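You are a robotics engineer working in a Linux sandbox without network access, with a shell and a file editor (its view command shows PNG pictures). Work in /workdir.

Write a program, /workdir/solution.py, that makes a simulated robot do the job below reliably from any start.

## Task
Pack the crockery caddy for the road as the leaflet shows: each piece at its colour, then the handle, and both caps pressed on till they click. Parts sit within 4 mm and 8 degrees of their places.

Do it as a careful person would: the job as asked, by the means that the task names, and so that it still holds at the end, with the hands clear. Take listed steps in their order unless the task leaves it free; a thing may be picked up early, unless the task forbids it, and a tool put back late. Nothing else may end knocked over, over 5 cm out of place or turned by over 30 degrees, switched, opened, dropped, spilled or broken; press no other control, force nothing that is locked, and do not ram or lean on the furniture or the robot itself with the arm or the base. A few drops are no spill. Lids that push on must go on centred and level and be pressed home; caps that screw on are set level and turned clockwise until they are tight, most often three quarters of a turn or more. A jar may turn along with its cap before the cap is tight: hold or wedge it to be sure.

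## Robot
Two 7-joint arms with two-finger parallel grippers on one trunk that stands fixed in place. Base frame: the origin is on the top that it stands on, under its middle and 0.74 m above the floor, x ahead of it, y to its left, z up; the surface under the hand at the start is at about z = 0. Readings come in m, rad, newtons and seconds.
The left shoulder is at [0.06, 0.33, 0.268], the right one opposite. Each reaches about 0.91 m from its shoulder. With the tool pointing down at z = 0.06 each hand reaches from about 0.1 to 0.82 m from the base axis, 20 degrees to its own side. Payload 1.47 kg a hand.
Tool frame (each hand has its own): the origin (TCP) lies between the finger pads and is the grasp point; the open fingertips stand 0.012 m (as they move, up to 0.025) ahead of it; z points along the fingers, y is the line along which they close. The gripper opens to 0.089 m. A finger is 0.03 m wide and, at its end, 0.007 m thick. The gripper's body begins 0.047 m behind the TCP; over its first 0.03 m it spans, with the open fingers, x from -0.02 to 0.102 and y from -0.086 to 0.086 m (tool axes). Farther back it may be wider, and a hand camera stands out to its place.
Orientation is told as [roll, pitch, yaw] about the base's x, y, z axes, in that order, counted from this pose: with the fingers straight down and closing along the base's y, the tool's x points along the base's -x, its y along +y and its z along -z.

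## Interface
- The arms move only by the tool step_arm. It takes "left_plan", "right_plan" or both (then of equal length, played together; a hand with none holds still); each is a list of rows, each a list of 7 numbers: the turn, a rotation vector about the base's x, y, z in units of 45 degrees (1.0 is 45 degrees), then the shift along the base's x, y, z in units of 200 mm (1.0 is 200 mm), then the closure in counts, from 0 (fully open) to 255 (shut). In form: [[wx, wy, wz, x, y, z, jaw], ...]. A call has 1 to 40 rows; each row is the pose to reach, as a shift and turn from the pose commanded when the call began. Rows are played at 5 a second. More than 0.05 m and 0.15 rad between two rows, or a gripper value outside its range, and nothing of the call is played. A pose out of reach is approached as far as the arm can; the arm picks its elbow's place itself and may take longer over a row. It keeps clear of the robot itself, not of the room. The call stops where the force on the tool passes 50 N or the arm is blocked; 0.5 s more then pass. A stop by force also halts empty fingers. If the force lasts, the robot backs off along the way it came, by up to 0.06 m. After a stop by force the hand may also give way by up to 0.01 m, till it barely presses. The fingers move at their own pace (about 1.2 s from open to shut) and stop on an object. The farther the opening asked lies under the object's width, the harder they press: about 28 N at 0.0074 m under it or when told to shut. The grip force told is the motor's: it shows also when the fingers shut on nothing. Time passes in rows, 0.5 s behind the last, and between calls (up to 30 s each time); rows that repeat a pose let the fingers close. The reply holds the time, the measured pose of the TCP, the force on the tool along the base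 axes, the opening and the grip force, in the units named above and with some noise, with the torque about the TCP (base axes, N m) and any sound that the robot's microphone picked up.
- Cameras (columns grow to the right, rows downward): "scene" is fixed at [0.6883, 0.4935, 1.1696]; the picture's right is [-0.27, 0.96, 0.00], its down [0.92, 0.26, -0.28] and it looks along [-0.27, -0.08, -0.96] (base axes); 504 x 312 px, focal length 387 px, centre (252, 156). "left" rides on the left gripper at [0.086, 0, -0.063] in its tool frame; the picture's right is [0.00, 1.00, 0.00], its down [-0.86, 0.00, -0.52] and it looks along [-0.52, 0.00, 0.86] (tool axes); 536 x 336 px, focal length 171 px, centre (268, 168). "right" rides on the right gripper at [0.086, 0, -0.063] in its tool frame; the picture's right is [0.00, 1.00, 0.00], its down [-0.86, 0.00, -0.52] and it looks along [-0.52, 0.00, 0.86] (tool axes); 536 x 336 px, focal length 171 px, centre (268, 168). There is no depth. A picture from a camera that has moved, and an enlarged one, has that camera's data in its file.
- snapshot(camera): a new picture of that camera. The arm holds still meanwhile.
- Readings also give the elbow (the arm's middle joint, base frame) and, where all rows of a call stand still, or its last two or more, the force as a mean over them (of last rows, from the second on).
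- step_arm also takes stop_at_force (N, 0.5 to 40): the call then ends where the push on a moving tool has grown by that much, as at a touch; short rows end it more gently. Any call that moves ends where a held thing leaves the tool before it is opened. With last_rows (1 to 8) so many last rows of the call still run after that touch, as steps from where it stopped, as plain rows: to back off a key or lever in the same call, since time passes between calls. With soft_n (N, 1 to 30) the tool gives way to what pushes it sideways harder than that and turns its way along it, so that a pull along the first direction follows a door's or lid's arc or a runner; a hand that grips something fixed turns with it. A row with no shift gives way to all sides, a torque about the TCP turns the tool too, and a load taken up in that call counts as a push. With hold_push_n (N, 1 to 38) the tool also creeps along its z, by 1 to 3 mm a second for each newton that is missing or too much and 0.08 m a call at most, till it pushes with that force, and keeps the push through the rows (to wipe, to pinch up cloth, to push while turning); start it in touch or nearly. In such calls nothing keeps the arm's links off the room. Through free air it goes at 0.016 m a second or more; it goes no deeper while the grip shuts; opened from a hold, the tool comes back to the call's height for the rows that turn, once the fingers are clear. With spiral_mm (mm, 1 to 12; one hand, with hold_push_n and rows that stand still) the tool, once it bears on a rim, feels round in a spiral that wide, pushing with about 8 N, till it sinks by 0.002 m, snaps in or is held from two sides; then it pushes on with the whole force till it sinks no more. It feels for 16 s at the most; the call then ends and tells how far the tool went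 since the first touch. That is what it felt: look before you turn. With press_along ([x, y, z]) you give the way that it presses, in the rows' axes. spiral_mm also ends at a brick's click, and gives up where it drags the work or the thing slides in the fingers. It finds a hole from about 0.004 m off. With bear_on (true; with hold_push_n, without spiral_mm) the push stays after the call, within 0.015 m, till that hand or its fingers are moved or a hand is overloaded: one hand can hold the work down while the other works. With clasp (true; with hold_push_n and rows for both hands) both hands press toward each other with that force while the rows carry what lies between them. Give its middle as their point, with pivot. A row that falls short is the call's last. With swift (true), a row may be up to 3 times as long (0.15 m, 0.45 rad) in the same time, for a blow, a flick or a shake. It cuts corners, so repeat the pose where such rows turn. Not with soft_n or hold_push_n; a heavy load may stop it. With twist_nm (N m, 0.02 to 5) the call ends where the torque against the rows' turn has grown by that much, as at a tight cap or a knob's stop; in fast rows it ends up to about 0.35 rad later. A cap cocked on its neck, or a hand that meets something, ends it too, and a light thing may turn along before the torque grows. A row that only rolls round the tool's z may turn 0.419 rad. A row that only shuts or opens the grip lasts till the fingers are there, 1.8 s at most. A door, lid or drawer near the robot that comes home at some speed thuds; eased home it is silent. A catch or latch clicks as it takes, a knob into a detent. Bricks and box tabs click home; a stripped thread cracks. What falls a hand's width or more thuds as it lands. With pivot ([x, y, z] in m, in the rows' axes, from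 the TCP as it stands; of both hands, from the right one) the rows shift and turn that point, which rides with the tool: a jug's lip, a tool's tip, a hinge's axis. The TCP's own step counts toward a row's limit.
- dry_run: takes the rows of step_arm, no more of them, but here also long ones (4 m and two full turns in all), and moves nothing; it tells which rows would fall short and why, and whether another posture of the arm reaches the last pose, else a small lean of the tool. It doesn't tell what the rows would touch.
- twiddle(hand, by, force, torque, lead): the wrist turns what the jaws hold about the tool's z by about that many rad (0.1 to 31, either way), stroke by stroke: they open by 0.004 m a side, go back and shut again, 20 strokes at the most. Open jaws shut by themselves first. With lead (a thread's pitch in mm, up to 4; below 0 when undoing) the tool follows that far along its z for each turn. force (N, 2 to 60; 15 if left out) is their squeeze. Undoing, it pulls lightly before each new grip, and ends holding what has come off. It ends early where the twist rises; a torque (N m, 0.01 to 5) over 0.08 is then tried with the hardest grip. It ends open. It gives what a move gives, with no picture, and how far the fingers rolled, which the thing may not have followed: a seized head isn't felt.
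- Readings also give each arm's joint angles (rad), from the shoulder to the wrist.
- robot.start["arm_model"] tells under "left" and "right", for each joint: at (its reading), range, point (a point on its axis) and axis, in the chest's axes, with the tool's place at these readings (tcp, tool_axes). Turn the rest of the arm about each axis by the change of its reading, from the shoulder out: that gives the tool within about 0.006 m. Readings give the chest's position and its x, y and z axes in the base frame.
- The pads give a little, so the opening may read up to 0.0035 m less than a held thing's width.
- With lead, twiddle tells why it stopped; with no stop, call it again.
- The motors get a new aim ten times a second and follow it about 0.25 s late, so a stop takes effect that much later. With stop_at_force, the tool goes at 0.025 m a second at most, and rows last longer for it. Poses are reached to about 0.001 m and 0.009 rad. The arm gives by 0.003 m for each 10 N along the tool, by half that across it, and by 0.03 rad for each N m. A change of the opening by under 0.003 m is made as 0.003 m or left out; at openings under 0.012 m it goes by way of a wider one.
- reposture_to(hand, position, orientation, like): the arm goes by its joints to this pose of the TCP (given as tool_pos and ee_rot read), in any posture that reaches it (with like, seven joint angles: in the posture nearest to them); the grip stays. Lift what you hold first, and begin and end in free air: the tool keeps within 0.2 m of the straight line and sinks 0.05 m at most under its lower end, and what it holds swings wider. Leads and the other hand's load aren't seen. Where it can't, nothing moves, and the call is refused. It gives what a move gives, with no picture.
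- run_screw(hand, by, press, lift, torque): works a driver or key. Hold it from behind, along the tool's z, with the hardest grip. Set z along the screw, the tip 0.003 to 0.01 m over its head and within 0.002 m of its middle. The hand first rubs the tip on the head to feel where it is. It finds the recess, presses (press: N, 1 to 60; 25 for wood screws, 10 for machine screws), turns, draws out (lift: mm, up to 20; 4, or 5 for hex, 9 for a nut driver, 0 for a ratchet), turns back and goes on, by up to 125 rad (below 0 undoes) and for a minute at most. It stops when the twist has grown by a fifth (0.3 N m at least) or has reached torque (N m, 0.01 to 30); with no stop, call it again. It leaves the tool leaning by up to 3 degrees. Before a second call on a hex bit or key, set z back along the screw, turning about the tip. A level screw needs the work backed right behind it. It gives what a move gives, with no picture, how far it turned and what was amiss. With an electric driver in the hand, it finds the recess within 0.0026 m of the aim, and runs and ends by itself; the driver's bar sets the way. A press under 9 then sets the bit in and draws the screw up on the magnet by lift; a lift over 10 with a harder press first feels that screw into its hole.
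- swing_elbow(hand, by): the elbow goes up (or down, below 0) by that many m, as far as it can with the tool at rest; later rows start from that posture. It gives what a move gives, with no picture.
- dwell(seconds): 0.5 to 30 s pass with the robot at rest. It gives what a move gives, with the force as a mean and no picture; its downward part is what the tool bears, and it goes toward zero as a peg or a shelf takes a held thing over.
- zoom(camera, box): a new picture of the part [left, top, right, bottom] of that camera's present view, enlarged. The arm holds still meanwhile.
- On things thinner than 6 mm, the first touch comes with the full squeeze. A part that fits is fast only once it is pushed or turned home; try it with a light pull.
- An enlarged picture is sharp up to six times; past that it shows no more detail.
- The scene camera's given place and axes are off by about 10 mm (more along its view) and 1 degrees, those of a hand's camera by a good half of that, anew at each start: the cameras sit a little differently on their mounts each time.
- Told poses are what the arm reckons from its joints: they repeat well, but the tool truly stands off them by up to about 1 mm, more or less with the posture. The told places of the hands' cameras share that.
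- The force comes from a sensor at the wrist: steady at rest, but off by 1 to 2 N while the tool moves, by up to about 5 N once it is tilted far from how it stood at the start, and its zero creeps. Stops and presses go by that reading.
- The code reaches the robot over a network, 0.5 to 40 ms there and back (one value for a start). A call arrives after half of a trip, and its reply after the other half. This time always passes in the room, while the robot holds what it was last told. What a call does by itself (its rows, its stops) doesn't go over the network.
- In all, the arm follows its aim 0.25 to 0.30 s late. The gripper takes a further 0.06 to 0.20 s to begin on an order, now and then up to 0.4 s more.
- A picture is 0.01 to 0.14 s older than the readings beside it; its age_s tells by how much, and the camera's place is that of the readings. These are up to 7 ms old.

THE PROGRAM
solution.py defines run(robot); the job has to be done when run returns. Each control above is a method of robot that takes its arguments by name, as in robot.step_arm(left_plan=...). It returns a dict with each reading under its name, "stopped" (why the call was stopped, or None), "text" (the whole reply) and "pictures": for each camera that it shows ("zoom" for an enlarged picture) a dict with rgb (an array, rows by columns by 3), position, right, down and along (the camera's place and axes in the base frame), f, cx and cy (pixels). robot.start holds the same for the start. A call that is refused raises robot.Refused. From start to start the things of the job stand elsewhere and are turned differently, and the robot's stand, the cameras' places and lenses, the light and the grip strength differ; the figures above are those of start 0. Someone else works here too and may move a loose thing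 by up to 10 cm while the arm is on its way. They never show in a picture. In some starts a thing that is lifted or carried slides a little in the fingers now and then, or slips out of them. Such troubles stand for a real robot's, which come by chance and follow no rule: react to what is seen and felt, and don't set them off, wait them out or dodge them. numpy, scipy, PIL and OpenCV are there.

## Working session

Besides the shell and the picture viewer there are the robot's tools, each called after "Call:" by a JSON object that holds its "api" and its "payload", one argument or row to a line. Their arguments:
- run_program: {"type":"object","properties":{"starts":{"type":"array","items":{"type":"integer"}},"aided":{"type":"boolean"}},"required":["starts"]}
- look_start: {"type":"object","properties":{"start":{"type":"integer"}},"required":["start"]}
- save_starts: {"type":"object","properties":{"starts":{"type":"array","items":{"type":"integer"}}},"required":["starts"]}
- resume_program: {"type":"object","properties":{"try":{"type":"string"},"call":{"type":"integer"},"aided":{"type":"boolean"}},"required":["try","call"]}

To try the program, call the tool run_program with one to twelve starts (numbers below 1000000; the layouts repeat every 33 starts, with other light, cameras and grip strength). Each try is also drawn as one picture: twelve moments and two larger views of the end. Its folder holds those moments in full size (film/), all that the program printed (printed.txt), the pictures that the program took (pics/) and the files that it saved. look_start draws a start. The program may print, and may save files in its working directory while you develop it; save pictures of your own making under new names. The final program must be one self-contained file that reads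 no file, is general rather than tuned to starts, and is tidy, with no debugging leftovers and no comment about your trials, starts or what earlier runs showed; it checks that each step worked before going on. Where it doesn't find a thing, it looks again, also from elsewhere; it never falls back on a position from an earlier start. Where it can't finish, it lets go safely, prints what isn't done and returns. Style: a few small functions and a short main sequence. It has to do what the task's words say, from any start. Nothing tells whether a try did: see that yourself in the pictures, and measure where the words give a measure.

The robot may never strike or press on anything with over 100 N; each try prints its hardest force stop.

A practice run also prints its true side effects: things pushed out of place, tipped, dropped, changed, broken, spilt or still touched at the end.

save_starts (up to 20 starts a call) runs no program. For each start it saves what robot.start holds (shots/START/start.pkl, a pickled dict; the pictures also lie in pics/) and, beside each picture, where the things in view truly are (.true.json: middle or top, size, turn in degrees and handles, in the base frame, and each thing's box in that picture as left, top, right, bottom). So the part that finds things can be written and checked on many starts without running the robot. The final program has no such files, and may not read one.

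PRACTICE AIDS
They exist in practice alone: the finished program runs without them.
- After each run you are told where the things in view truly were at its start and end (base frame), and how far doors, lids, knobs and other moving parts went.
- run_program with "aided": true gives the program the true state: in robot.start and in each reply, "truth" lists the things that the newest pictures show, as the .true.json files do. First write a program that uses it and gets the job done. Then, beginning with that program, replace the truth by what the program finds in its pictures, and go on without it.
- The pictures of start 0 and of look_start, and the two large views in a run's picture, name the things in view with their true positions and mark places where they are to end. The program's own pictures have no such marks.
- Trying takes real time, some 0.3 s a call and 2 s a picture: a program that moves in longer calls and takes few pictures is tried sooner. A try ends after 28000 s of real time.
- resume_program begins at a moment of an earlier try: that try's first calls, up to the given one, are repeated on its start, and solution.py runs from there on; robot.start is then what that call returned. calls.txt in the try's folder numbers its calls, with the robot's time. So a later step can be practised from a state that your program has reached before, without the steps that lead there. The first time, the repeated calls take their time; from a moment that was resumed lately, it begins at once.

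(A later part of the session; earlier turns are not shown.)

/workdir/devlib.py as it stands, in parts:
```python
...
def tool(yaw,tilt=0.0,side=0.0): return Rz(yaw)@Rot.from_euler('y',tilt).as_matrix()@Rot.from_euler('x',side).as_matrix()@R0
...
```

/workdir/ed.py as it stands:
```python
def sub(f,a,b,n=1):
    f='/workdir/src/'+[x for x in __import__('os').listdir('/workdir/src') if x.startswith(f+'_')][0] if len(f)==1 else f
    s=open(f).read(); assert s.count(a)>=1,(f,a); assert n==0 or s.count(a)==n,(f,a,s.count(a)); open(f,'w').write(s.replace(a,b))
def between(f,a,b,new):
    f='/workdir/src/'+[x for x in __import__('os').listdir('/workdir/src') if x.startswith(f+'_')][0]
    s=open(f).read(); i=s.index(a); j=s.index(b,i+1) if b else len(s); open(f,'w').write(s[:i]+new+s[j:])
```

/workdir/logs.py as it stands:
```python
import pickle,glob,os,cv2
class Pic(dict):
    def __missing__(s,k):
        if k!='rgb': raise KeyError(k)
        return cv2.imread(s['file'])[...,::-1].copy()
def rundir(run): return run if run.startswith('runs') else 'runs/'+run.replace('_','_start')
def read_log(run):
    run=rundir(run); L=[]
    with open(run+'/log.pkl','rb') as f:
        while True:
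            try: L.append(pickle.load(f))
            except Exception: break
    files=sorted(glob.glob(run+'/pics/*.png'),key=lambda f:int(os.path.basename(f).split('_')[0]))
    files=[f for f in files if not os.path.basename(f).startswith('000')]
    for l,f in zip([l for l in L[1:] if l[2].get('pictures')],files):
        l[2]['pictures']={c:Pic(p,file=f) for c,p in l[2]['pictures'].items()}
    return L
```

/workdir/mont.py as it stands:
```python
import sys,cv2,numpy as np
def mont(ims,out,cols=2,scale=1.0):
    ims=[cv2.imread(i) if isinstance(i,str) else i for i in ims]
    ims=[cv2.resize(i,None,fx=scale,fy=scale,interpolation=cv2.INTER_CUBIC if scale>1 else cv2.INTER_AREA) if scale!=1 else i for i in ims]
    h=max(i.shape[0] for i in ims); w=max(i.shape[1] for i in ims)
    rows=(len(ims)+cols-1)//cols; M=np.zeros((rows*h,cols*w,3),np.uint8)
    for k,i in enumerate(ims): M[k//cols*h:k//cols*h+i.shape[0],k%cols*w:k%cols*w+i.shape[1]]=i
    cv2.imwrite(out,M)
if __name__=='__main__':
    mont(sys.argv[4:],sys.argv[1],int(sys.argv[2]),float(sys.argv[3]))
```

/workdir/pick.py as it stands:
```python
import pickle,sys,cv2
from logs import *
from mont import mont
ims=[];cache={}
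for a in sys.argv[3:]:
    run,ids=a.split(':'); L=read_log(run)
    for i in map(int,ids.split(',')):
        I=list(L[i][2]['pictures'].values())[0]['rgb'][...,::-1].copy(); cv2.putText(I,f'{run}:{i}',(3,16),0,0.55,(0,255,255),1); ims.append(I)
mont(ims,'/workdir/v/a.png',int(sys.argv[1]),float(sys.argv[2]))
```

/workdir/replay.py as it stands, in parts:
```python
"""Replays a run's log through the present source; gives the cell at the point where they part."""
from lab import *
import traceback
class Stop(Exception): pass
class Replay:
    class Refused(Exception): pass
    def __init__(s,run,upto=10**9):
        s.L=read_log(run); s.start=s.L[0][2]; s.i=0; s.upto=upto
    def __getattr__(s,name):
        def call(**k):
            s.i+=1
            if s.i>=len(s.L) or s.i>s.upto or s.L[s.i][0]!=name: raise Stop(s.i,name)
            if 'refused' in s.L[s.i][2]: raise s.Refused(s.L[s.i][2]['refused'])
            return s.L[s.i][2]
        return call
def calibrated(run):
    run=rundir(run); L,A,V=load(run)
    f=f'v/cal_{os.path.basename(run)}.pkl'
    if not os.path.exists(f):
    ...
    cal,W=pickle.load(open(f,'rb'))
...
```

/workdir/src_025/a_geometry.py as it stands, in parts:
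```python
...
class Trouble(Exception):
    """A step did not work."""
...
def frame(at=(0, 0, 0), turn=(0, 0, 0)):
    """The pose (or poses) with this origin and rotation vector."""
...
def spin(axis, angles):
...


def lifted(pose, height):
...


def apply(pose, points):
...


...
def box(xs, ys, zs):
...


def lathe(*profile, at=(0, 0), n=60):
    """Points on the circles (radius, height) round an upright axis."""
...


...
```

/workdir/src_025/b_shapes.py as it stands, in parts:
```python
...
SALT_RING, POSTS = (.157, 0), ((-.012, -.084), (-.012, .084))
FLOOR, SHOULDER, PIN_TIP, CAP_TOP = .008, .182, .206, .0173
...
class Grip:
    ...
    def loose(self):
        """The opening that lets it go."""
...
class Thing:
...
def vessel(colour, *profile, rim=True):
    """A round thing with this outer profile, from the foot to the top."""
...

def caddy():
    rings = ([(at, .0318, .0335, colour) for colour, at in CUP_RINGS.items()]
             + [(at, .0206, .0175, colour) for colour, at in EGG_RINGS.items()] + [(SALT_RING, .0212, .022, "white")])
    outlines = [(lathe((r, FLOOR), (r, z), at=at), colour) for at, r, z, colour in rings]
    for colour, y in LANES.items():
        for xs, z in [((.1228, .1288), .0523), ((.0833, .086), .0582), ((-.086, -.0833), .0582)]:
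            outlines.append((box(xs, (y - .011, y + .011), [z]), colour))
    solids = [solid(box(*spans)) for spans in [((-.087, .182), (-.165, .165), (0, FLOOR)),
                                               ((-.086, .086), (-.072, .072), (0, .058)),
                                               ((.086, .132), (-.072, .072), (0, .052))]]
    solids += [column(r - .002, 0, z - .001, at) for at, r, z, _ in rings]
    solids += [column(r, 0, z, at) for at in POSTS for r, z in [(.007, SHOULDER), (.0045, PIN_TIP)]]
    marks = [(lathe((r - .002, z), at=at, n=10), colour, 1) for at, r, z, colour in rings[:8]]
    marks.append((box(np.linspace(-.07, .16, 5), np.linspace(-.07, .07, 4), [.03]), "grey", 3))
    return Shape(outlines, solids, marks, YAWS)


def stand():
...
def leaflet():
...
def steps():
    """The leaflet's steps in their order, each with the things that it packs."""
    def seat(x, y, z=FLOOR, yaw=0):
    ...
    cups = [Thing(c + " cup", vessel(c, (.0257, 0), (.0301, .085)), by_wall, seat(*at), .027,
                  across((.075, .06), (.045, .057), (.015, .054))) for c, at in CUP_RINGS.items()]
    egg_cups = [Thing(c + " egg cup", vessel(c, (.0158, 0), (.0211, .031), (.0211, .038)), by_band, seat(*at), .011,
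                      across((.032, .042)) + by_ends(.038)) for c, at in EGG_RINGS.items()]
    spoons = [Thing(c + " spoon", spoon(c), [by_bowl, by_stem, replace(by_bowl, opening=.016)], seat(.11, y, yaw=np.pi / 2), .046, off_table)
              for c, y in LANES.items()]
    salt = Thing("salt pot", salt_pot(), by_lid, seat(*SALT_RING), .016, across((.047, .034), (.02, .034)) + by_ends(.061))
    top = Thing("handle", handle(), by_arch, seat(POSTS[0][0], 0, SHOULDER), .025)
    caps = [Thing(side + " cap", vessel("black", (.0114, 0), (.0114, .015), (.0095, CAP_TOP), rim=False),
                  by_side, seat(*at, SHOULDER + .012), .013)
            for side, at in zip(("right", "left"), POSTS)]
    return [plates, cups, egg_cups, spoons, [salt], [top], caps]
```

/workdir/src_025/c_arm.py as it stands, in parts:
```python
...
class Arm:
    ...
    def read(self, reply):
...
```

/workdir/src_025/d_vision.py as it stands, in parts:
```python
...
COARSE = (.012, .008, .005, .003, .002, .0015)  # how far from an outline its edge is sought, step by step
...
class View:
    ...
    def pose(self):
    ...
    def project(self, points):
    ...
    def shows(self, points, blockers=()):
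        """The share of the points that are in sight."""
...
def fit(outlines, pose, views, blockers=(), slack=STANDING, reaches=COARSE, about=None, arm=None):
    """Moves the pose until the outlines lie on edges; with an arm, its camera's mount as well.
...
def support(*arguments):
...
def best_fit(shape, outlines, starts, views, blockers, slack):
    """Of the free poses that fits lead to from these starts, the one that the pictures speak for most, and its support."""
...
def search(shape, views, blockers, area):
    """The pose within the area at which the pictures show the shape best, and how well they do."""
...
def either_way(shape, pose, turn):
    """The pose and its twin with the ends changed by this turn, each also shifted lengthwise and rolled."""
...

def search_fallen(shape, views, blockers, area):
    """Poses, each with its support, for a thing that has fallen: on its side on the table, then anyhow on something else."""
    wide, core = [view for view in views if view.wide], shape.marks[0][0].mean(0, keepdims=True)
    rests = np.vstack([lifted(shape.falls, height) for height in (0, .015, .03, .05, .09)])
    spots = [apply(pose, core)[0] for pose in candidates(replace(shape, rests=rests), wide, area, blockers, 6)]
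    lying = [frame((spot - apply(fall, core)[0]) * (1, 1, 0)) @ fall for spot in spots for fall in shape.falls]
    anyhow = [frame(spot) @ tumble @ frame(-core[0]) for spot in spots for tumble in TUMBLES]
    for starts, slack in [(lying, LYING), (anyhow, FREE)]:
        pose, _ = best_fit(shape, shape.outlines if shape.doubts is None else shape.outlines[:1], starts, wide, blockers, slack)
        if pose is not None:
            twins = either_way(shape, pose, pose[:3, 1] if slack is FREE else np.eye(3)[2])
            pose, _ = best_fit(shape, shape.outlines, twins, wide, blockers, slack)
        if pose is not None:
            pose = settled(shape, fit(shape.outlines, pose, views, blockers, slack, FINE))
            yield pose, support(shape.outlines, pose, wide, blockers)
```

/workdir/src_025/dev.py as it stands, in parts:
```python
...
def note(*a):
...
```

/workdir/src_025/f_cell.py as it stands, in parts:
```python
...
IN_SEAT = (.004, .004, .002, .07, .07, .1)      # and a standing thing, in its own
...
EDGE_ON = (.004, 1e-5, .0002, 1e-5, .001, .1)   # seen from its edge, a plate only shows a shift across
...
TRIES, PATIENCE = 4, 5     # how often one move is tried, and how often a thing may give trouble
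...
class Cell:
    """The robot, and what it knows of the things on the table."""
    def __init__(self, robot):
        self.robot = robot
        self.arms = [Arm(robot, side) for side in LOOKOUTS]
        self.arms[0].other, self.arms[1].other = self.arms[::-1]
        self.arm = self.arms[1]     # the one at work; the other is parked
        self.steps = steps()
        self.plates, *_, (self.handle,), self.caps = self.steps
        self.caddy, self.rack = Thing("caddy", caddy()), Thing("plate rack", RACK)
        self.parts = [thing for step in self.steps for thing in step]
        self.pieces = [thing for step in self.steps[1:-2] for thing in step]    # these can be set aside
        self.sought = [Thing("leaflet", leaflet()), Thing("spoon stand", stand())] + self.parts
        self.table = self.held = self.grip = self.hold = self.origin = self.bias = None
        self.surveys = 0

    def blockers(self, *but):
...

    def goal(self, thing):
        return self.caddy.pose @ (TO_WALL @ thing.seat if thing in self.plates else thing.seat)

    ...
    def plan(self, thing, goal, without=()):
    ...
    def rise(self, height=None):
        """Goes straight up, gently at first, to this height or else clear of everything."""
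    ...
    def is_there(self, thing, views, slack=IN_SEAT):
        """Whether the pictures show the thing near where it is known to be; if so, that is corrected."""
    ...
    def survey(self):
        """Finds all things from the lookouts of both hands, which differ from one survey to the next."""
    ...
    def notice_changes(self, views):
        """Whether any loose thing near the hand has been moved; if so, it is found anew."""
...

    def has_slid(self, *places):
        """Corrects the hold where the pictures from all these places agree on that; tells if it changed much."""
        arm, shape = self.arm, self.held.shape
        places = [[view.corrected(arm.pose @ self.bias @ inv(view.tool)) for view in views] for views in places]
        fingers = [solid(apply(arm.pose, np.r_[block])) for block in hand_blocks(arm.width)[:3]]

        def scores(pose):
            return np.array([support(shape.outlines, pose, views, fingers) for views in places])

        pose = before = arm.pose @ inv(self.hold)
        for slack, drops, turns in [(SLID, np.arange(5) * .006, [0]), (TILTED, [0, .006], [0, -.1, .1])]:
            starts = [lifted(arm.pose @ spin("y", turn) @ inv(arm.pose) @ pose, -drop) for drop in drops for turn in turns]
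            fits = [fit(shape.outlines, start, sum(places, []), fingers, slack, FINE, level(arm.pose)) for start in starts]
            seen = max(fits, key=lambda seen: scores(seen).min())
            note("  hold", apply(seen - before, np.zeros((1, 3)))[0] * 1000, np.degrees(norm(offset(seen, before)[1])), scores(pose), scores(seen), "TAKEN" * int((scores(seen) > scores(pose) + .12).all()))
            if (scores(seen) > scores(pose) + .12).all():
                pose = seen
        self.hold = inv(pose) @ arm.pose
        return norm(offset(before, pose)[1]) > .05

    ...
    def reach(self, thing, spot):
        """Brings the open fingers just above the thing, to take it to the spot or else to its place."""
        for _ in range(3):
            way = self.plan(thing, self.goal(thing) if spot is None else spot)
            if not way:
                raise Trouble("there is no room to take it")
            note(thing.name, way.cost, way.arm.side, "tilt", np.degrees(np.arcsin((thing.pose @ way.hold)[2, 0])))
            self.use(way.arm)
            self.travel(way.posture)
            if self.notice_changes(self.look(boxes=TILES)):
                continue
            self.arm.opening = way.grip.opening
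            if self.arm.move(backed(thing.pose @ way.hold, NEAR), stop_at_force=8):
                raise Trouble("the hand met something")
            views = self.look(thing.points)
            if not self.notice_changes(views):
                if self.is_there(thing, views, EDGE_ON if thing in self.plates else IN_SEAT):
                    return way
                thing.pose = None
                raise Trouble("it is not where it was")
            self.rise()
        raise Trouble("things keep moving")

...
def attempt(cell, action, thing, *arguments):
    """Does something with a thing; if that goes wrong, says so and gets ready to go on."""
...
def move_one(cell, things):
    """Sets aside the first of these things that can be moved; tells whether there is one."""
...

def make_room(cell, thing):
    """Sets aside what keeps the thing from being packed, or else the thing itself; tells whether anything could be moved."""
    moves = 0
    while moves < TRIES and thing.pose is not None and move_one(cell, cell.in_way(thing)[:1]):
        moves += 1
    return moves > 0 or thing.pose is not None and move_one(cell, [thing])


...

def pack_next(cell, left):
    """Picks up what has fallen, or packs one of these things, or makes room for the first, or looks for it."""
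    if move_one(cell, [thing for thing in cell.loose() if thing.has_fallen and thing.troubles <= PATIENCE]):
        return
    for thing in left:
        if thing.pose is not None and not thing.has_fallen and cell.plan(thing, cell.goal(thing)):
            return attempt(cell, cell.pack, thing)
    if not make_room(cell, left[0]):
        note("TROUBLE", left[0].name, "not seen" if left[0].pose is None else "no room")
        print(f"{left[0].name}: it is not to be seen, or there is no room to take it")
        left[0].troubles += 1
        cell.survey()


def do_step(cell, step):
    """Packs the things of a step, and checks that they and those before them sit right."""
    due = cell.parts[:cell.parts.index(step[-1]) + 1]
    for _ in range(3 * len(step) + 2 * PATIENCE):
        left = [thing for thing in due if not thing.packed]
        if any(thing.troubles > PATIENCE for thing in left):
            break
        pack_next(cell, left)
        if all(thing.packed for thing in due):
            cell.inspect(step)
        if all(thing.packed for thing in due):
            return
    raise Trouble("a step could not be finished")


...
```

```bash
cd /workdir && cat > t48.py <<'E'
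from replay import *
import lab; lab.note=lambda *a:None
def shade(pose, views, blockers, z):
    out=[]
    for view in views:
        eye=apply(inv(pose), view.pose[None,:3,3])[0]
        side=np.r_[eye[:2],0]/norm(eye[:2])
        pts=apply(pose,.017*side+np.outer(z,(0,0,1)))
        if view.shows(pts,blockers)==1 and norm(eye[:2])>.5*abs(eye[2]):
            px=view.project(pts)[0]
            out.append(map_coordinates(view.image.mean(2),px.T[::-1],order=1))
    return np.array(out)
salt=steps()[4][0]
zs=np.array([.004,.009,.015,.03,.046,.052,.057])
for run,i in [('025_199',1030),('025_199',1146),('025_199',1260),('025_199',0),('025_210',1339),('025_210',1451),('025_210',1570),('024_165',1147),('024_165',1260),('024_169',837),('024_170',0),('024_173',0),('024_174',0),('024_182',0)]:
    L,A,V,W=calibrated(run)
    if i==0: ids=[j for j in range(200) if L[j][0] in('snapshot','zoom')][:52]
    else: ids=[j for j in range(i+1) if L[j][0] in('snapshot','zoom')][-52:]
    views=[V[j] for j in ids]
    T=None
    for j in range(ids[0],ids[-1]+1):
        for t in L[j][2].get('truth',[]):
            if 'salt' in t['name']: T=t
    area=(.1,-.3,.6,.95)
    if i==0: poses=[W['salt pot']]
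    else:
        B=[planes @ inv(W['caddy']) for planes in caddy().solids]+[planes @ inv(W['leaflet']) for planes in leaflet().solids]
        poses=[search(salt.shape,views,B,area)[0]]+[p for p,s in search_fallen(salt.shape,views,B,area)]
    print(run,i,T and (T['centre'],T.get('tilt')))
    for p in poses:
        if p is None: continue
        s=shade(p,views,[],zs)
        print('   ',np.round(apply(p,salt.shape.middle)[0],3),np.round(p[:3,2],2),'%.2f'%support(salt.shape.outlines,p,[v for v in views if v.wide]),len(s),np.round(np.median(s,0)) if len(s) else None, np.round(np.median(s[:,1]/s[:,5]),2) if len(s) else None)
E
OMP_NUM_THREADS=1 timeout 570 python t48.py 2>&1 | cut -c1-170
```

```text
025_199 1030 None
    [0.435 0.546 0.031] [0. 0. 1.] 0.29 8 [141. 132. 137. 155. 176. 213. 261.] 0.62
    [0.25  0.745 0.017] [ 0.02 -1.    0.  ] 0.44 9 [293. 296. 295. 295. 294. 297. 286.] 0.97
    [0.25  0.746 0.017] [ 0.02 -1.    0.  ] 0.43 9 [292. 296. 295. 295. 294. 296. 287.] 0.98
025_199 1146 None
    [0.26  0.56  0.031] [0. 0. 1.] 0.32 16 [110. 125. 165. 181. 198. 200. 226.] 0.64
    [0.419 0.54  0.017] [0.95 0.3  0.  ] 0.28 14 [140. 123. 109. 149. 160. 174. 182.] 0.59
    [0.262 0.557 0.043] [0.02 0.   1.  ] 0.44 16 [163. 172. 176. 198. 219. 270. 270.] 0.67
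025_199 1260 None
    [0.247 0.548 0.031] [ 0. -0.  1.] 0.39 16 [107. 120. 171. 189. 203. 205. 235.] 0.61
    [0.423 0.558 0.017] [ 0.98 -0.21  0.  ] 0.27 15 [110. 106. 179. 290. 263. 281. 273.] 0.47
    [0.25  0.546 0.043] [ 0.03 -0.01  1.  ] 0.44 14 [171. 178. 183. 202. 221. 266. 269.] 0.71
025_199 0 None
    [0.251 0.822 0.03 ] [-0.  0.  1.] 0.40 8 [ 86.  93. 124. 145. 164. 134. 197.] 0.69
025_210 1339 None
    [0.105 0.565 0.031] [0. 0. 1.] 0.25 15 [137. 128. 124. 210. 226. 224. 193.] 0.59
    [0.451 0.521 0.017] [0.94 0.33 0.  ] 0.42 16 [229. 229. 229. 229. 229. 229. 193.] 1.0
    [0.447 0.521 0.023] [-0.88 -0.43  0.2 ] 0.21 16 [222. 230. 230. 229. 230. 230. 230.] 1.0
025_210 1451 None
    [0.122 0.814 0.031] [ 0. -0.  1.] 0.22 2 [147. 159. 196. 222. 226. 212. 159.] 0.76
    [0.105 0.769 0.017] [0.07 1.   0.  ] 0.18 4 [222. 222. 223. 218. 207. 221. 221.] 1.0
    [0.422 0.568 0.061] [ 0.01 -1.   -0.08] 0.32 12 [229. 229. 230. 229. 230. 205. 192.] 1.12
025_210 1570 None
    [0.48  0.018 0.03 ] [-0. -0.  1.] 0.64 15 [116. 115. 121. 142. 150. 123. 123.] 0.85
    [0.423 0.548 0.017] [-1.   -0.09  0.  ] 0.27 16 [208. 188. 179. 163. 137. 102. 120.] 1.84
    [0.48  0.017 0.031] [-0.    0.01  1.  ] 0.64 15 [116. 115. 121. 142. 150. 123. 123.] 0.85
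024_165 1147 None
    [ 0.436 -0.017  0.031] [ 0. -0.  1.] 0.32 10 [173. 128. 118. 244. 194. 105. 102.] 1.16
    [0.374 0.568 0.017] [1.   0.01 0.  ] 0.46 16 [272. 272. 273. 273. 258. 261. 195.] 1.03
    [0.309 0.001 0.048] [-0.98 -0.14 -0.15] 0.38 19 [263. 264. 262. 263. 258. 262. 261.] 1.0
024_165 1260 None
    [0.283 0.084 0.031] [-0. -0.  1.] 0.31 11 [113. 117. 127. 154. 230. 247. 199.] 0.54
    [0.262 0.558 0.017] [ 1. -0.  0.] 0.53 17 [243. 249. 246. 246. 244. 229. 274.] 0.94
    [0.262 0.558 0.017] [ 1.   -0.02  0.  ] 0.53 17 [244. 250. 247. 247. 244. 226. 273.] 0.95
024_169 837 None
    [0.315 0.532 0.031] [0. 0. 1.] 0.53 11 [140. 142. 154. 169. 154. 111. 117.] 1.27
    [0.322 0.571 0.017] [-0.09 -1.    0.  ] 0.30 8 [157. 157. 157. 160. 151. 136. 143.] 1.13
    [0.316 0.532 0.031] [ 0. -0.  1.] 0.54 11 [138. 141. 152. 169. 167. 112. 117.] 1.2
024_170 0 None
    [0.493 0.684 0.03 ] [ 0. -0.  1.] 0.52 11 [135. 136. 143. 161. 154. 119. 136.] 1.05
024_173 0 None
    [0.231 0.724 0.03 ] [0. 0. 1.] 0.53 8 [112. 113. 119. 140. 134.  98.  99.] 1.2
024_174 0 None
    [0.293 0.685 0.03 ] [0. 0. 1.] 0.42 10 [113. 116. 127. 140. 136. 112. 140.] 1.12
024_182 0 None
    [0.303 0.517 0.03 ] [0. 0. 1.] 0.59 17 [118. 121. 133. 153. 153. 110. 121.] 1.1
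```

```bash
cd /workdir && grep -n "salt" runs/025_start210/notes.txt runs/024_start165/notes.txt runs/025_start199/notes.txt runs/024_start170/notes.txt | grep -v "fallen\|search" | cut -c1-120 | sed 's/runs\///;s/_start/_/;s/\/notes.txt:[0-9]*:/ /' | head -60
```

```text
025_210  735   there salt pot [-0.271 0.235 -0.000] 0.590
025_210  848   there salt pot [0.200 0.492 0.000] 0.561
025_210 1025   there salt pot [-0.498 -0.296 -0.000] 0.575
025_210 1106   there salt pot [0.327 -0.154 -0.000] 0.603
025_210 1231 salt pot 6.206 left tilt -29.221
025_210 1241   there salt pot [-0.913 0.038 -0.000] 0.803
025_210 1252 DROP salt pot [479.8 459.8 101.9] 43.660
025_210 1254 TROUBLE salt pot test drop
025_210 1339   there salt pot [-0.005 -0.310 0.000] 0.245
025_210 1339 ASIDE salt pot [0.232 0.557] [1.0 0.0 0.0]
025_210 1339 salt pot 11.150 left tilt -0.000
025_210 1347   there salt pot [-0.113 -0.231 -0.000] 0.648
025_210 1451 ASIDE salt pot [0.480 0.017] [0.0 0.0 1.0]
025_210 1451 salt pot 7.539 left tilt -21.245
025_210 1461   there salt pot [-0.811 -0.159 -0.001] 0.736
025_210 1570 salt pot 6.110 left tilt -29.221
025_210 1579   there salt pot [-0.492 -0.519 -0.001] 0.807
024_165  507   there salt pot [0.003 0.148 0.000] 0.667
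024_165 1045 salt pot 5.278 left tilt -29.221
024_165 1055   there salt pot [0.352 -0.040 -0.001] 0.738
024_165 1063 TROUBLE salt pot it slipped out of the fingers
024_165 1147   there salt pot [2.9 -2.3 -0.0] 0.296
024_165 1147 ASIDE salt pot [0.232 0.557] [1.0 0.0 0.0]
024_165 1147 salt pot 4.599 left tilt -0.046
024_165 1157   there salt pot [0.226 -0.443 -0.000] 0.825
024_165 1260 ASIDE salt pot [0.260 0.557] [0.0 0.0 1.0]
024_165 1260 salt pot 7.816 left tilt -21.245
024_165 1270   there salt pot [-0.151 -0.739 -0.001] 0.751
024_165 1375 salt pot 5.286 left tilt -29.221
024_165 1384   there salt pot [-0.165 -0.362 -0.001] 0.799
025_199  718   there salt pot [-0.8 1.3 -0.0] 0.640
025_199  834   there salt pot [0.403 -0.128 -0.000] 0.604
025_199  923 salt pot 5.453 left tilt -29.221
025_199  934   there salt pot [-0.417 -0.366 -0.001] 0.798
025_199  942 DROP salt pot [257.6 706.1 87.7] 34.797
025_199  944 TROUBLE salt pot test drop
025_199 1030   there salt pot [0.190 -0.866 0.000] 0.262
025_199 1030 ASIDE salt pot [0.260 0.557] [0.0 0.0 1.0]
025_199 1030 salt pot 7.054 left tilt -31.558
025_199 1039   there salt pot [0.6 3.4 -0.0] 0.493
025_199 1146 ASIDE salt pot [0.260 0.557] [0.0 0.0 1.0]
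025_199 1146 salt pot 0.686 left tilt -11.081
025_199 1154   there salt pot [-1.7 -1.6 -0.0] 0.437
025_199 1260 salt pot 5.472 left tilt -29.221
025_199 1270   there salt pot [1.1 -6.3 0.0] 0.429
025_199 1314   seated salt pot [0.1 -0.4 11.4] [-0.143 0.527 0.711] 0.204 0.526
025_199 1314 MISPLACED salt pot
025_199 1314 salt pot 7.841 left tilt -29.749
025_199 1323   there salt pot [-2.1 -0.0 0.0] 0.483
025_199 1588 TROUBLE salt pot it does not go into its place
025_199 1685   there salt pot [2.4 0.9 0.0] 0.501
025_199 1685 salt pot 7.737 left tilt -29.749
025_199 1694   there salt pot [-2.3 0.1 0.0] 0.488
025_199 2065 TROUBLE salt pot it does not go into its place
025_199 2164   there salt pot [2.6 0.2 0.0] 0.530
025_199 2164 salt pot 7.809 left tilt -29.749
025_199 2174   there salt pot [-2.1 -0.2 0.0] 0.501
025_199 2215   seated salt pot [0.4 -0.7 11.7] [-1.0 -0.5 1.2] 0.189 0.517
025_199 2215 MISPLACED salt pot
025_199 2215 salt pot 7.937 left tilt -28.758
```

```bash
cd /workdir && python pick.py 3 0.8 025_210:1241,1347,1461 024_165:1157,1270 025_199:1039,1154,1270,934
```

```text
(no output)
```

View /workdir/v/a.png

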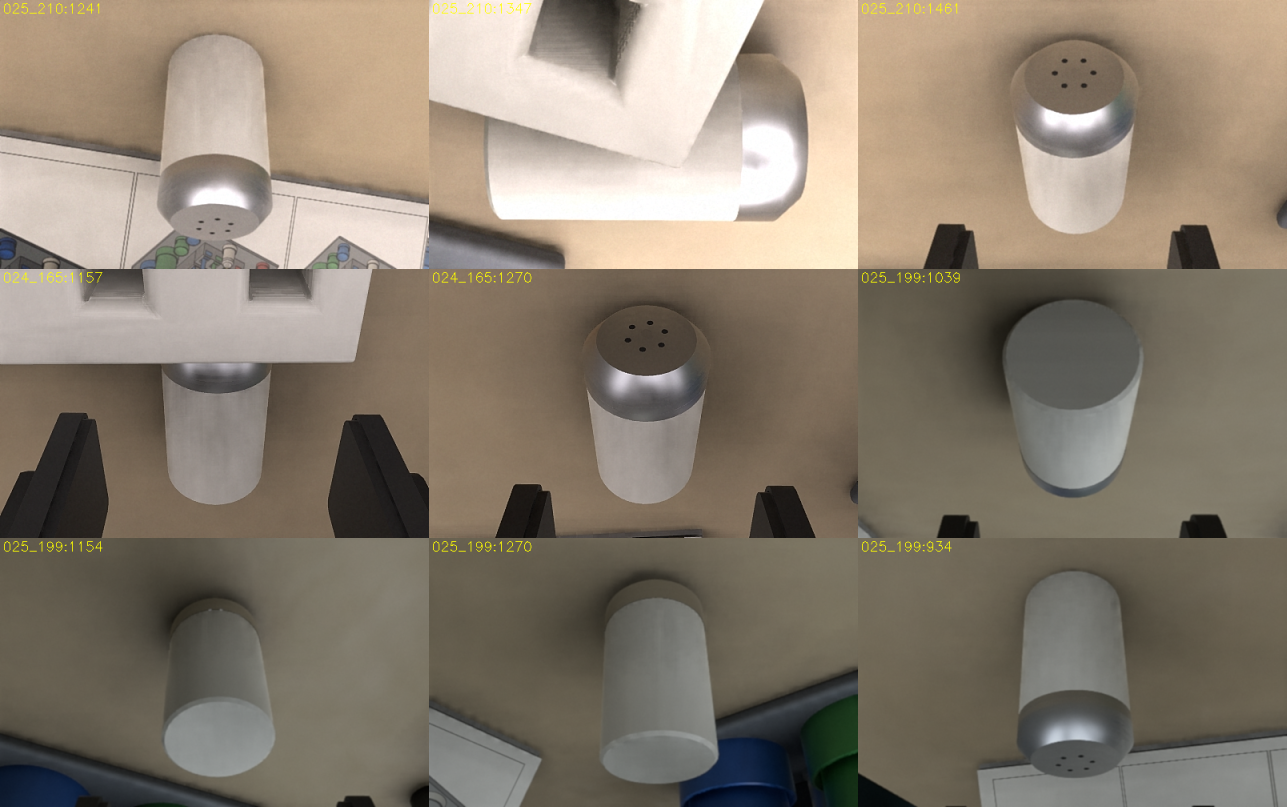

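```bash
cd /workdir && cat > e4.py <<'E'
from ed import *
sub('b','''    caps = [Thing(side + " cap", vessel("black", (.0114, 0), (.0114, .015), (.0095, CAP_TOP), rim=False),
                  by_side, seat(*at, SHOULDER + .012), .013)
            for side, at in zip(("right", "left"), POSTS)]
''','''    caps = [Thing(side + " cap", cap(), by_side, seat(*at, SHOULDER + .012), .013) for side, at in zip(("right", "left"), POSTS)]
''')
sub('b','''def caddy():''','''def cap():
    profile = (.0114, 0), (.0114, .015), (.0091, CAP_TOP)
    body = vessel("black", *profile, rim=False)
    return replace(body, outlines=body.outlines + [(lathe(profile[-1]), "any")])


def caddy():''')
sub('d','''def search_fallen(''','''def end_for_end(shape, pose, views, blockers):
    """The pose with the ends changed, if close pictures clearly speak for that; or None."""
    twins = either_way(shape, pose, pose[:3, 1])
    twin, score = best_fit(shape, shape.outlines, twins[len(twins) // 2:], views, blockers, shape.slack)
    return twin if score > support(shape.outlines, pose, views, blockers) + .1 else None


def search_fallen(''')
E
python e4.py && cat > t49.py <<'E'
from replay import *
import lab; lab.note=lambda *a:None
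salt=steps()[4][0]
for run,i,k in [('025_199',1030,1039),('025_199',1146,1154),('025_199',1260,1270),('025_210',1339,1347),('025_210',1451,1461),('025_210',1570,1579),('024_165',1147,1157),('024_165',1260,1270),('024_165',1375,1384)]:
    L,A,V,W=calibrated(run)
    ids=[j for j in range(i+1) if L[j][0] in('snapshot','zoom')][-52:]
    views=[V[j] for j in ids]; close=[V[k-1],V[k]]
    at=close[0].tool[:2,3]; area=np.tile(at,2)+(-.07,-.07,.07,.07)
    B=[planes @ inv(W['caddy']) for planes in caddy().solids]+[planes @ inv(W['spoon stand']) for planes in stand().solids]
    pose,score=search(salt.shape,views,B,area)
    for f in search_fallen(salt.shape,views,B,area):
        if f[1]>score+.08: pose,score=f
    pose=fit(salt.shape.outlines,pose,close,B,np.minimum(salt.shape.slack,IN_SEAT),COARSE[1:])
    out=[]
    for _ in range(2):
        twins=either_way(salt.shape,pose,pose[:3,1])
        twin,s=best_fit(salt.shape,salt.shape.outlines,twins[3:],close,B,salt.shape.slack)
        out.append(f'{np.round(pose[:3,2:].T.ravel(),3)} {support(salt.shape.outlines,pose,close,B):.2f} twin {s:.2f}')
        if end_for_end(salt.shape,pose,close,B) is None: break
        pose=twin; out.append('wide %.2f'%support(salt.shape.outlines,fit(salt.shape.outlines,pose,views,B,np.minimum(salt.shape.slack,IN_SEAT),COARSE[1:]),views,B))
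    print(run,k,*out,flush=True)
E
cat > t50.py <<'E'
from replay import *
import lab; lab.note=lambda *a:None
new=cap(); old=vessel("black", (.0114, 0), (.0114, .015), (.0095, CAP_TOP), rim=False)
for f in sorted(glob.glob('v/cal_02[45]*.pkl')):
    run='runs/'+f[6:-4]; L,A,V,W=calibrated(run)
    ids=[j for j in range(200) if L[j][0] in('snapshot','zoom')][:52]; views=[V[j] for j in ids]; wide=[v for v in views if v.wide]
    c=Cell(types.SimpleNamespace(start=L[0][2]))
    for t in [c.caddy,c.rack]+c.sought: t.pose=W[t.name]
    out=[]
    for t in c.caps:
        B=c.blockers(t); area=np.tile(t.pose[:2,3],2)+(-.04,-.04,.04,.04)
        p,s=search(new,views,B,area)
        out.append('old %.2f new %.2f d %.1f all %.2f'%(support(old.outlines,t.pose,wide,B),s,1000*norm(p-t.pose),support(new.outlines,p,views,B)))
    print(run[5:],*out,flush=True)
E
(OMP_NUM_THREADS=1 timeout 570 python t49.py 2>&1 | cut -c1-220 > v/t49.txt & OMP_NUM_THREADS=1 timeout 570 python t50.py > v/t50.txt 2>&1; wait); cat v/t49.txt v/t50.txt
```

```text
025_199 1039 [ 0.015 -1.    -0.     0.251  0.775  0.017] 0.56 twin 0.49
025_199 1154 [ 0.    -0.     1.     0.264  0.554  0.   ] 0.40 twin 0.53 wide 0.42 [-0.    -0.    -1.     0.263  0.557  0.06 ] 0.53 twin 0.54
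025_199 1270 [0.    0.    1.    0.249 0.542 0.   ] 0.43 twin 0.58 wide 0.41 [-0.     0.    -1.     0.25   0.545  0.06 ] 0.58 twin 0.62
025_210 1347 [ 0.943  0.333 -0.     0.423  0.511  0.017] 0.64 twin 0.45
025_210 1461 [ 1.     0.001 -0.     0.232  0.555  0.017] 0.74 twin 0.49
025_210 1579 [ 0.    -0.     1.     0.479  0.017 -0.   ] 0.80 twin 0.49
024_165 1157 [1.    0.011 0.    0.343 0.567 0.017] 0.84 twin 0.48
024_165 1270 [ 1.    -0.    -0.     0.232  0.557  0.017] 0.76 twin 0.50
024_165 1384 [ 0.     0.     1.     0.26   0.556 -0.   ] 0.79 twin 0.50
024_start165 old 0.78 new 0.72 d 74.5 all 0.77 old 0.79 new 0.71 d 7.8 all 0.75
024_start167 old 0.76 new 0.71 d 63.0 all 0.76 old 0.66 new 0.63 d 98.0 all 0.71
024_start169 old 0.67 new 0.66 d 63.0 all 0.68 old 0.66 new 0.64 d 97.9 all 0.66
024_start170 old 0.62 new 0.61 d 108.6 all 0.63 old 0.57 new 0.53 d 127.4 all 0.61
024_start173 old 0.62 new 0.61 d 22.7 all 0.71 old 0.60 new 0.59 d 150.0 all 0.69
024_start174 old 0.58 new 0.55 d 159.8 all 0.61 old 0.56 new 0.56 d 81.6 all 0.61
024_start182 old 0.68 new 0.67 d 4.8 all 0.72 old 0.69 new 0.65 d 167.3 all 0.71
025_start199 old 0.70 new 0.66 d 23.5 all 0.71 old 0.64 new 0.65 d 54.7 all 0.71
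025_start201 old 0.69 new 0.67 d 80.9 all 0.72 old 0.63 new 0.65 d 56.3 all 0.71
025_start202 old 0.66 new 0.64 d 52.6 all 0.68 old 0.67 new 0.65 d 1.9 all 0.69
025_start205 old 0.67 new 0.64 d 69.4 all 0.66 old 0.67 new 0.66 d 17.2 all 0.71
025_start209 old 0.58 new 0.56 d 86.3 all 0.61 old 0.59 new 0.55 d 43.0 all 0.62
025_start210 old 0.68 new 0.67 d 48.9 all 0.69 old 0.61 new 0.59 d 114.4 all 0.67
025_start212 old 0.76 new 0.70 d 155.8 all 0.75 old 0.67 new 0.59 d 37.9 all 0.73
025_start216 old 0.64 new 0.58 d 23.6 all 0.67 old 0.63 new 0.62 d 41.5 all 0.70
```

```bash
cd /workdir && cat > e4.py <<'E'
from ed import *
between('d','def end_for_end(','def search_fallen(','''def end_for_end(shape, pose, views, blockers):
    """The pose with the ends changed, if close pictures speak for that; or None."""
    twins = np.split(either_way(shape, pose, pose[:3, 1]), 2)[1]
    twins = lifted(twins, apply(pose, shape.points)[:, 2].min() - apply(twins, shape.points)[..., 2].min(1))
    twin, score = best_fit(shape, shape.outlines, twins, views, blockers, shape.slack)
    return twin if score > support(shape.outlines, pose, views, blockers) + .05 else None


''')
sub('f','''            if not self.notice_changes(views):
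                if self.is_there(thing, views, EDGE_ON if thing in self.plates else IN_SEAT):
                    return way
                thing.pose = None
                raise Trouble("it is not where it was")
            self.rise()
''','''            if not self.notice_changes(views):
                self.make_sure(thing, views)
                return way
            self.rise()
''')
sub('f','''    def has_slid(self''','''    def make_sure(self, thing, views):
        """Checks by close pictures that the thing is where and as it was thought to be."""
        if not self.is_there(thing, views, EDGE_ON if thing in self.plates else IN_SEAT):
            thing.pose = None
            raise Trouble("it is not where it was")
        if thing is self.salt and (thing.has_fallen or thing.troubles):     # from afar, its two ends look alike
            turned = end_for_end(thing.shape, thing.pose, views, self.blockers(thing))
            if turned is not None:
                thing.pose = turned
                raise Trouble("it is the other way round")

    def has_slid(self''')
sub('f','self.plates, *_, (self.handle,), self.caps = self.steps','self.plates, *_, (self.salt,), (self.handle,), self.caps = self.steps')
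E
python e4.py && sed -i 's/twin,s=best_fit(salt.shape,salt.shape.outlines,twins\[3:\]/twins=lifted(twins, apply(pose, salt.shape.points)[:, 2].min() - apply(twins, salt.shape.points)[..., 2].min(1)); twin,s=best_fit(salt.shape,salt.shape.outlines,twins[3:]/; s/(.025_210.,1339.*1384)\]/]/' t49.py && OMP_NUM_THREADS=1 timeout 570 python t49.py 2>&1 | cut -c1-220; sed -n '/TWIST/,$p' runs/025_start201/notes.txt | grep -v "there\|hold\|low\|ease\|tap\|caddy\|bias\|width" | head -70 | cut -c1-130
```

```text
025_199 1039 [ 0.015 -1.    -0.     0.251  0.775  0.017] 0.56 twin 0.49
025_199 1154 [ 0.    -0.     1.     0.264  0.554  0.   ] 0.40 twin 0.52 wide 0.41 [-0.    -0.    -1.     0.262  0.557  0.061] 0.52 twin 0.40
025_199 1270 [0.    0.    1.    0.249 0.542 0.   ] 0.43 twin 0.28
 611   down [-0.529 -0.061 -0.091] [0.2 -0.7 1.5]
 614 green spoon 2.371 left tilt -9.740
 633 DROP green spoon [384.1 336.8 230.4] 91.596
 635 TROUBLE green spoon test drop
 720   fallen green spoon 0.413 0.214 [-1.0 0.0 0.0 0.3 1.0 0.0]
 720   fallen green spoon 0.413 0.562 [0.0 0.0 1.0 0.4 0.4 0.0]
 720   search green spoon [0.390 0.405 0.009] 0.562
 720 green spoon 2.255 left tilt -9.792
 747   down [0.0 0.1 40.0] [0.700 -0.700 0.600]
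 762   down [0.5 -0.0 1.0] [0.3 -0.8 1.3]
 765 blue spoon 2.906 left tilt -19.481
 794   down [0.584 -0.223 0.325] [1.1 -0.7 1.3]
 822   seated red plate [-0.593 -0.429 -0.525] [0.565 -0.008 -0.230] 0.524 0.820
 822   seated green plate [0.049 -0.468 0.078] [0.650 -0.030 0.720] 0.542 0.720
 822   seated blue plate [-0.0 -2.1 -0.9] [0.031 -0.011 0.302] 0.368 0.814
 822 ASIDE red spoon [0.260 0.554] [0.0 0.0 1.0]
 822 red spoon 7.125 left tilt -0.000
 853   down [0.5 0.6 4.2] [0.6 -0.5 1.1]
 856 red spoon 3.009 left tilt 0.000
 885   down [0.735 -0.286 0.260] [0.400 -0.400 0.800]
 888 ASIDE red spoon [0.260 0.554] [0.0 0.0 1.0]
 888 red spoon 7.136 left tilt -0.000
 917   down [-0.2 0.7 4.3] [0.600 -0.500 0.600]
 920 red spoon 3.034 left tilt 0.000
 949   down [0.907 -0.291 0.314] [0.700 -0.400 0.800]
 952 ASIDE red spoon [0.260 0.554] [0.0 0.0 1.0]
 952 red spoon 7.203 left tilt -0.000
 983   down [0.5 0.6 3.8] [1.0 -0.6 0.9]
 986 red spoon 3.060 left tilt 0.000
1015   down [0.637 0.187 0.345] [0.600 -0.800 0.900]
1018 ASIDE red spoon [0.260 0.554] [0.0 0.0 1.0]
1018 red spoon 7.153 left tilt -0.000
1048   down [0.4 0.5 3.9] [1.0 -0.8 0.8]
1051 red spoon 3.065 left tilt 0.000
1080   down [0.387 0.008 0.509] [0.1 -0.8 1.2]
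1083 ASIDE red spoon [0.260 0.554] [0.0 0.0 1.0]
1083 red spoon 7.140 left tilt -0.000
1113   down [0.0 0.2 4.7] [-0.1 -0.9 1.3]
1116 red spoon 2.999 left tilt 0.000
1145   down [0.764 0.261 -0.112] [0.200 -0.500 0.900]
1148 ASIDE red spoon [0.260 0.554] [0.0 0.0 1.0]
1148 red spoon 7.151 left tilt -0.000
1179   down [1.1 0.8 4.1] [0.700 -0.400 0.900]
1182 red spoon 3.068 left tilt 0.000
1212   down [0.732 0.038 0.379] [-0.3 -0.6 4.2]
1215 ASIDE red spoon [0.260 0.554] [0.0 0.0 1.0]
1215 red spoon 7.149 left tilt -0.000
1246   down [0.2 0.3 5.0] [0.3 -0.7 1.1]
1249 red spoon 3.022 left tilt 0.000
1277   down [1.0 0.3 -0.4] [0.2 -0.5 1.1]
1280 ASIDE red spoon [0.260 0.554] [0.0 0.0 1.0]
1280 red spoon 7.145 left tilt -0.000
1310   down [0.2 0.7 4.4] [0.1 -0.5 1.4]
1313 red spoon 3.019 left tilt 0.000
1342   down [-0.074 -0.121 0.236] [0.0 -0.4 1.6]
1345 ASIDE red spoon [0.260 0.554] [0.0 0.0 1.0]
1345 red spoon 7.139 left tilt -0.000
1375   down [0.4 0.5 4.7] [0.3 -0.7 1.6]
```

```bash
cd /workdir && sed -n '/TWIST/,$p' runs/025_start201/notes.txt | grep -v "  there\|  hold\|  low\|  ease\|  tap\|  caddy\|  bias\|  width" | head -32 | cut -c1-130; grep -n "yellow spoon" runs/025_start201/notes.txt | cut -c1-130 | head; cat t40.py | head -30
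```

```text
 582 TWIST yellow spoon
 582 yellow spoon 2.154 left tilt -29.221
 611   down [-0.529 -0.061 -0.091] [0.2 -0.7 1.5]
 614 green spoon 2.371 left tilt -9.740
 633 DROP green spoon [384.1 336.8 230.4] 91.596
 635 TROUBLE green spoon test drop
 720   fallen green spoon 0.413 0.214 [-1.0 0.0 0.0 0.3 1.0 0.0]
 720   fallen green spoon 0.413 0.562 [0.0 0.0 1.0 0.4 0.4 0.0]
 720   search green spoon [0.390 0.405 0.009] 0.562
 720 green spoon 2.255 left tilt -9.792
 747   down [0.0 0.1 40.0] [0.700 -0.700 0.600]
 762   down [0.5 -0.0 1.0] [0.3 -0.8 1.3]
 765 blue spoon 2.906 left tilt -19.481
 794   down [0.584 -0.223 0.325] [1.1 -0.7 1.3]
 822   seated red plate [-0.593 -0.429 -0.525] [0.565 -0.008 -0.230] 0.524 0.820
 822   seated yellow plate [-0.3 -1.0 -0.2] [0.339 -0.010 0.192] 0.523 0.743
 822   seated green plate [0.049 -0.468 0.078] [0.650 -0.030 0.720] 0.542 0.720
 822   seated blue plate [-0.0 -2.1 -0.9] [0.031 -0.011 0.302] 0.368 0.814
 822   seated yellow spoon [2.4 0.3 4.4] [-0.1 -3.1 -5.2] 0.599 0.690
 822 MISPLACED yellow spoon
 822 ASIDE red spoon [0.260 0.554] [0.0 0.0 1.0]
 822 red spoon 7.125 left tilt -0.000
 853   down [0.5 0.6 4.2] [0.6 -0.5 1.1]
 856 red spoon 3.009 left tilt 0.000
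 885   down [0.735 -0.286 0.260] [0.400 -0.400 0.800]
 888 ASIDE red spoon [0.260 0.554] [0.0 0.0 1.0]
 888 red spoon 7.136 left tilt -0.000
 917   down [-0.2 0.7 4.3] [0.600 -0.500 0.600]
 920 red spoon 3.034 left tilt 0.000
 949   down [0.907 -0.291 0.314] [0.700 -0.400 0.800]
 952 ASIDE red spoon [0.260 0.554] [0.0 0.0 1.0]
 952 red spoon 7.203 left tilt -0.000
129: 582 TWIST yellow spoon
130: 582 yellow spoon 2.154 left tilt -29.221
131: 592   there yellow spoon [0.4 -1.1 -1.8] 0.805
195: 822   seated yellow spoon [2.4 0.3 4.4] [-0.1 -3.1 -5.2] 0.599 0.690
196: 822 MISPLACED yellow spoon
"""Spoon yaw as measured in the inspections of a run."""
from t21 import *
import lab; lab.note=lambda *a:None
import re
for run in sys.argv[1:]:
    d=rundir(run); L,A,V=load(d); cal,_=pickle.load(open(f'v/mount_{os.path.basename(d)}.pkl','rb'))
    for k,(g,m) in cal.items(): A[k].gain,A[k].mount=g,m
    W,table,_=pickle.load(open(f'v/first_{os.path.basename(d)}.pkl','rb'))
    at=sorted({int(l[:4]) for l in open(d+'/notes.txt') if 'seated' in l or '023' in d and 'there red plate' in l and int(l[:4])>700})
    for i in at:
        T={}
        for j in range(i+1):
            for t in L[j][2].get('truth',[]): T[t['name'].replace('picnic ','')]=t
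        c=Cell(types.SimpleNamespace(start=L[0][2]))
        for t in [c.caddy,c.rack]+c.sought: t.pose=W[t.name]
        ids=[j for j in range(i+1) if L[j][0] in('snapshot','zoom')]; k=[j for j in ids if L[j][0]=='snapshot'][-3 if '023' not in d else -4]; views=[V[j] for j in ids if j>=k]
        for t in c.parts:
            if t.name in T and norm(apply(c.goal(t),t.shape.middle)[0]-T[t.name]['centre'])<.012: t.pose,t.packed=c.goal(t),True
            if t in c.plates: t.pose,t.packed=c.goal(t),True
        c.is_there(c.caddy,views); out=[]
        for t in c.steps[3]:
            if not t.packed: continue
            if '023' in d and abs(T[t.name]['yaw']-yaw(c.goal(t)))<3: continue
            B=c.blockers(t); sh=t.shape; seen=fit(sh.outlines,c.goal(t),views,B,IN_SEAT[:3]+(1e-5,)*3,COARSE[1:]); b=best_turn(sh,seen,views,B)
            st=seen; gain=support(sh.outlines[1:],b,views,B)-support(sh.outlines[1:],st,views,B); tr=T[t.name]['yaw']-yaw(c.goal(t))
            if abs(tr)>3 or abs(yaw(inv(c.goal(t))@b))>5 or gain>.1: out.append('%s T%.0f t%.0f b%.0f gain %.2f'%(t.name[0],tr,T[t.name].get('tilt',0),yaw(inv(c.goal(t))@b),gain))
        if out: print(run,i,' | '.join(out),flush=True)
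```

```bash
cd /workdir && cat > e4.py <<'E'
from ed import *
between('d','def end_for_end(','def search_fallen(','''def end_for_end(shape, pose, views, blockers):
    """The pose with the ends changed, if close pictures speak for that; or None."""
    middle = frame(shape.middle[0])
    twins = frame(box(*[(-.006, 0, .006)] * 2, [0])) @ pose @ middle @ spin("y", np.pi) @ inv(middle)
    twin, score = best_fit(shape, shape.outlines, twins, views, blockers, shape.slack)
    return twin if score > support(shape.outlines, pose, views, blockers) + .05 else None


''')
between('f','def pack_next(','def do_step(','''def pack_next(cell, left):
    """Stands up what has gone astray, or packs one of these things, or makes room for the first, or looks for it."""
    if move_one(cell, [thing for thing in cell.strays() if thing.troubles <= PATIENCE]) or pack_one(cell, left):
        return
    if make_room(cell, left[0]):
        pack_one(cell, left[:1])
    else:
        note("TROUBLE", left[0].name, "not seen" if left[0].pose is None else "no room")
        print(f"{left[0].name}: it is not to be seen, or there is no room to take it")
        left[0].troubles += 1
        cell.survey()


''')
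sub('f','''def make_room(''','''def pack_one(cell, things):
    """Packs the first of these things that can be taken; tells whether there is one."""
    for thing in things:
        if thing.pose is not None and not thing.has_fallen and cell.plan(thing, cell.goal(thing)):
            attempt(cell, cell.pack, thing)
            return True
    return False


def make_room(''')
sub('f','''    def goal(self, thing):''','''    def strays(self):
        """The things that have fallen, and a cap that is left perched on its pin."""
        return [thing for thing in self.loose() if thing.has_fallen or thing in self.caps and thing.pose[2, 3] > SHOULDER]

    def goal(self, thing):''')
E
python e4.py && python - <<'E'
s=open('/workdir/t49.py').read()
a=s.index("        twins=either_way"); b=s.index("        out.append(f'")
s=s[:a]+"""        middle=frame(salt.shape.middle[0]); twins=frame(box(*[(-.006, 0, .006)] * 2, [0])) @ pose @ middle @ spin("y", np.pi) @ inv(middle); twin,s=best_fit(salt.shape,salt.shape.outlines,twins,close,B,salt.shape.slack)
"""+s[b:]
s=s.replace("1270),]","1270),('025_210',1339,1347),('024_165',1147,1157),('024_165',1375,1384)]")
open('/workdir/t49.py','w').write(s)
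E
cat t18.py; OMP_NUM_THREADS=1 timeout 570 python t49.py 2>&1 | cut -c1-220
```

```text
from worlds import *
import lab; lab.note=lambda *a:None
class Dry(Cell):
    def setq(s,q): s.arm.joints=q; s.arm.pose=s.arm.forward(q[None])[0][0]
    def goto(s,pose): s.setq(s.arm.follow(s.arm.joints[None],pose[None])[0][0])
    def travel(s,posture,height=None):
        if height:
            t0=time.process_time(); pts=s.outline()
            low=low_route(s.arm,posture,height,pts,s.blockers(s.held)+surroundings(s.arm),s.table); s.cpu.append(time.process_time()-t0)
            if low:
                J=np.vstack([np.linspace(a,b,8) for a,b in zip(low,low[1:])]); T=s.arm.forward(J)[0]; z=apply(T,pts)[...,2].min(1)
                s.paths.append((s.held.name,T[:,:3,3],z,s.arm.forward(np.array(low))[0][:,:3,3]))
                d=norm(np.diff(T[:,:2,3],axis=0),axis=1)
                s.out.append('%s %d:%d'%(''.join(w[0] for w in s.held.name.split()),len(low)-1,1000*(d@z[1:])/d.sum()))
            else: s.out.append(s.held.name+' HIGH')
        s.setq(posture)
    def take(s,thing,spot=None):
        way=s.plan(thing,s.goal(thing) if spot is None else spot); s.arm=way.arm; s.setq(way.posture); s.goto(thing.pose@way.hold); s.arm.opening=0
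        s.held,s.grip,s.hold,s.origin=thing,way.grip,way.hold,thing.pose
    def carry(s,spot=None):
        goal=s.goal(s.held) if spot is None else spot
        way=plan_put(s.arm,s.held,s.grip,s.hold,goal,s.blockers(s.held)); s.travel(way.posture,None if s.held in s.plates else (goal@way.hold)[2,3]+s.held.entry+.04)
    def insert(s): s.carry()
    def set_down(s,spot): s.carry(spot); s.release(spot)
    def release(s,pose): s.held.pose,s.held=pose,None; s.arm.opening=s.grip.loose
    def press(s,cap): pass
    def inspect(s,step): return True
    def recover(s): s.held=None
def trial(W,name):
    c=Dry(types.SimpleNamespace(start=pickle.load(open('shots/0/start.pkl','rb')))); c.table=np.array([-.1,-.4,.51,1.]); c.out=[]; c.paths=[]; c.cpu=[]
    for t in [c.caddy,c.rack]+c.sought: t.pose=W[t.name]
    for t in c.plates: t.pose=c.goal(t); t.packed=True
    I=plot(c,str(name))
    clear_corners(c)
    try:
        for g in c.steps[1:]: do_step(c,g)
    except Trouble as e: print(e)
    P=lambda p:np.c_[(p[:,1]+.3)*620,(p[:,0]+.12)*620].astype(np.int32)
    for n,p,z,st in c.paths:
        q=P(p)
        for a,b,h in zip(q,q[1:],z): cv2.line(I,tuple(a.tolist()),tuple(b.tolist()),(0,150,0) if h<.05 else (200,120,0) if h<.095 else (0,140,255) if h<.15 else (0,0,255),1)
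        for a in P(st): cv2.circle(I,tuple(a.tolist()),2,(0,0,0),-1)
    cv2.imwrite(f'v/low{name}.png',I)
    print(name,'cpu %.1f'%np.mean(c.cpu),'; '.join(c.out),'NOT DONE' if not all(t.packed for t in c.parts) else '',flush=True)
if __name__=='__main__':
  for s in map(int,sys.argv[1:]): trial(world(s),s)
025_199 1039 [ 0.015 -1.    -0.     0.251  0.775  0.017] 0.56 twin 0.49
025_199 1154 [ 0.    -0.     1.     0.264  0.554  0.   ] 0.40 twin 0.52 wide 0.42 [ 0.    -0.    -1.     0.262  0.557  0.061] 0.52 twin 0.40
025_199 1270 [0.    0.    1.    0.249 0.542 0.   ] 0.43 twin 0.62 wide 0.41 [-0.     0.    -1.     0.25   0.546  0.061] 0.62 twin 0.43
025_210 1347 [ 0.943  0.333 -0.     0.423  0.511  0.017] 0.64 twin 0.45
024_165 1157 [1.    0.011 0.    0.343 0.567 0.017] 0.84 twin 0.48
024_165 1384 [ 0.     0.     1.     0.26   0.556 -0.   ] 0.79 twin 0.48
```

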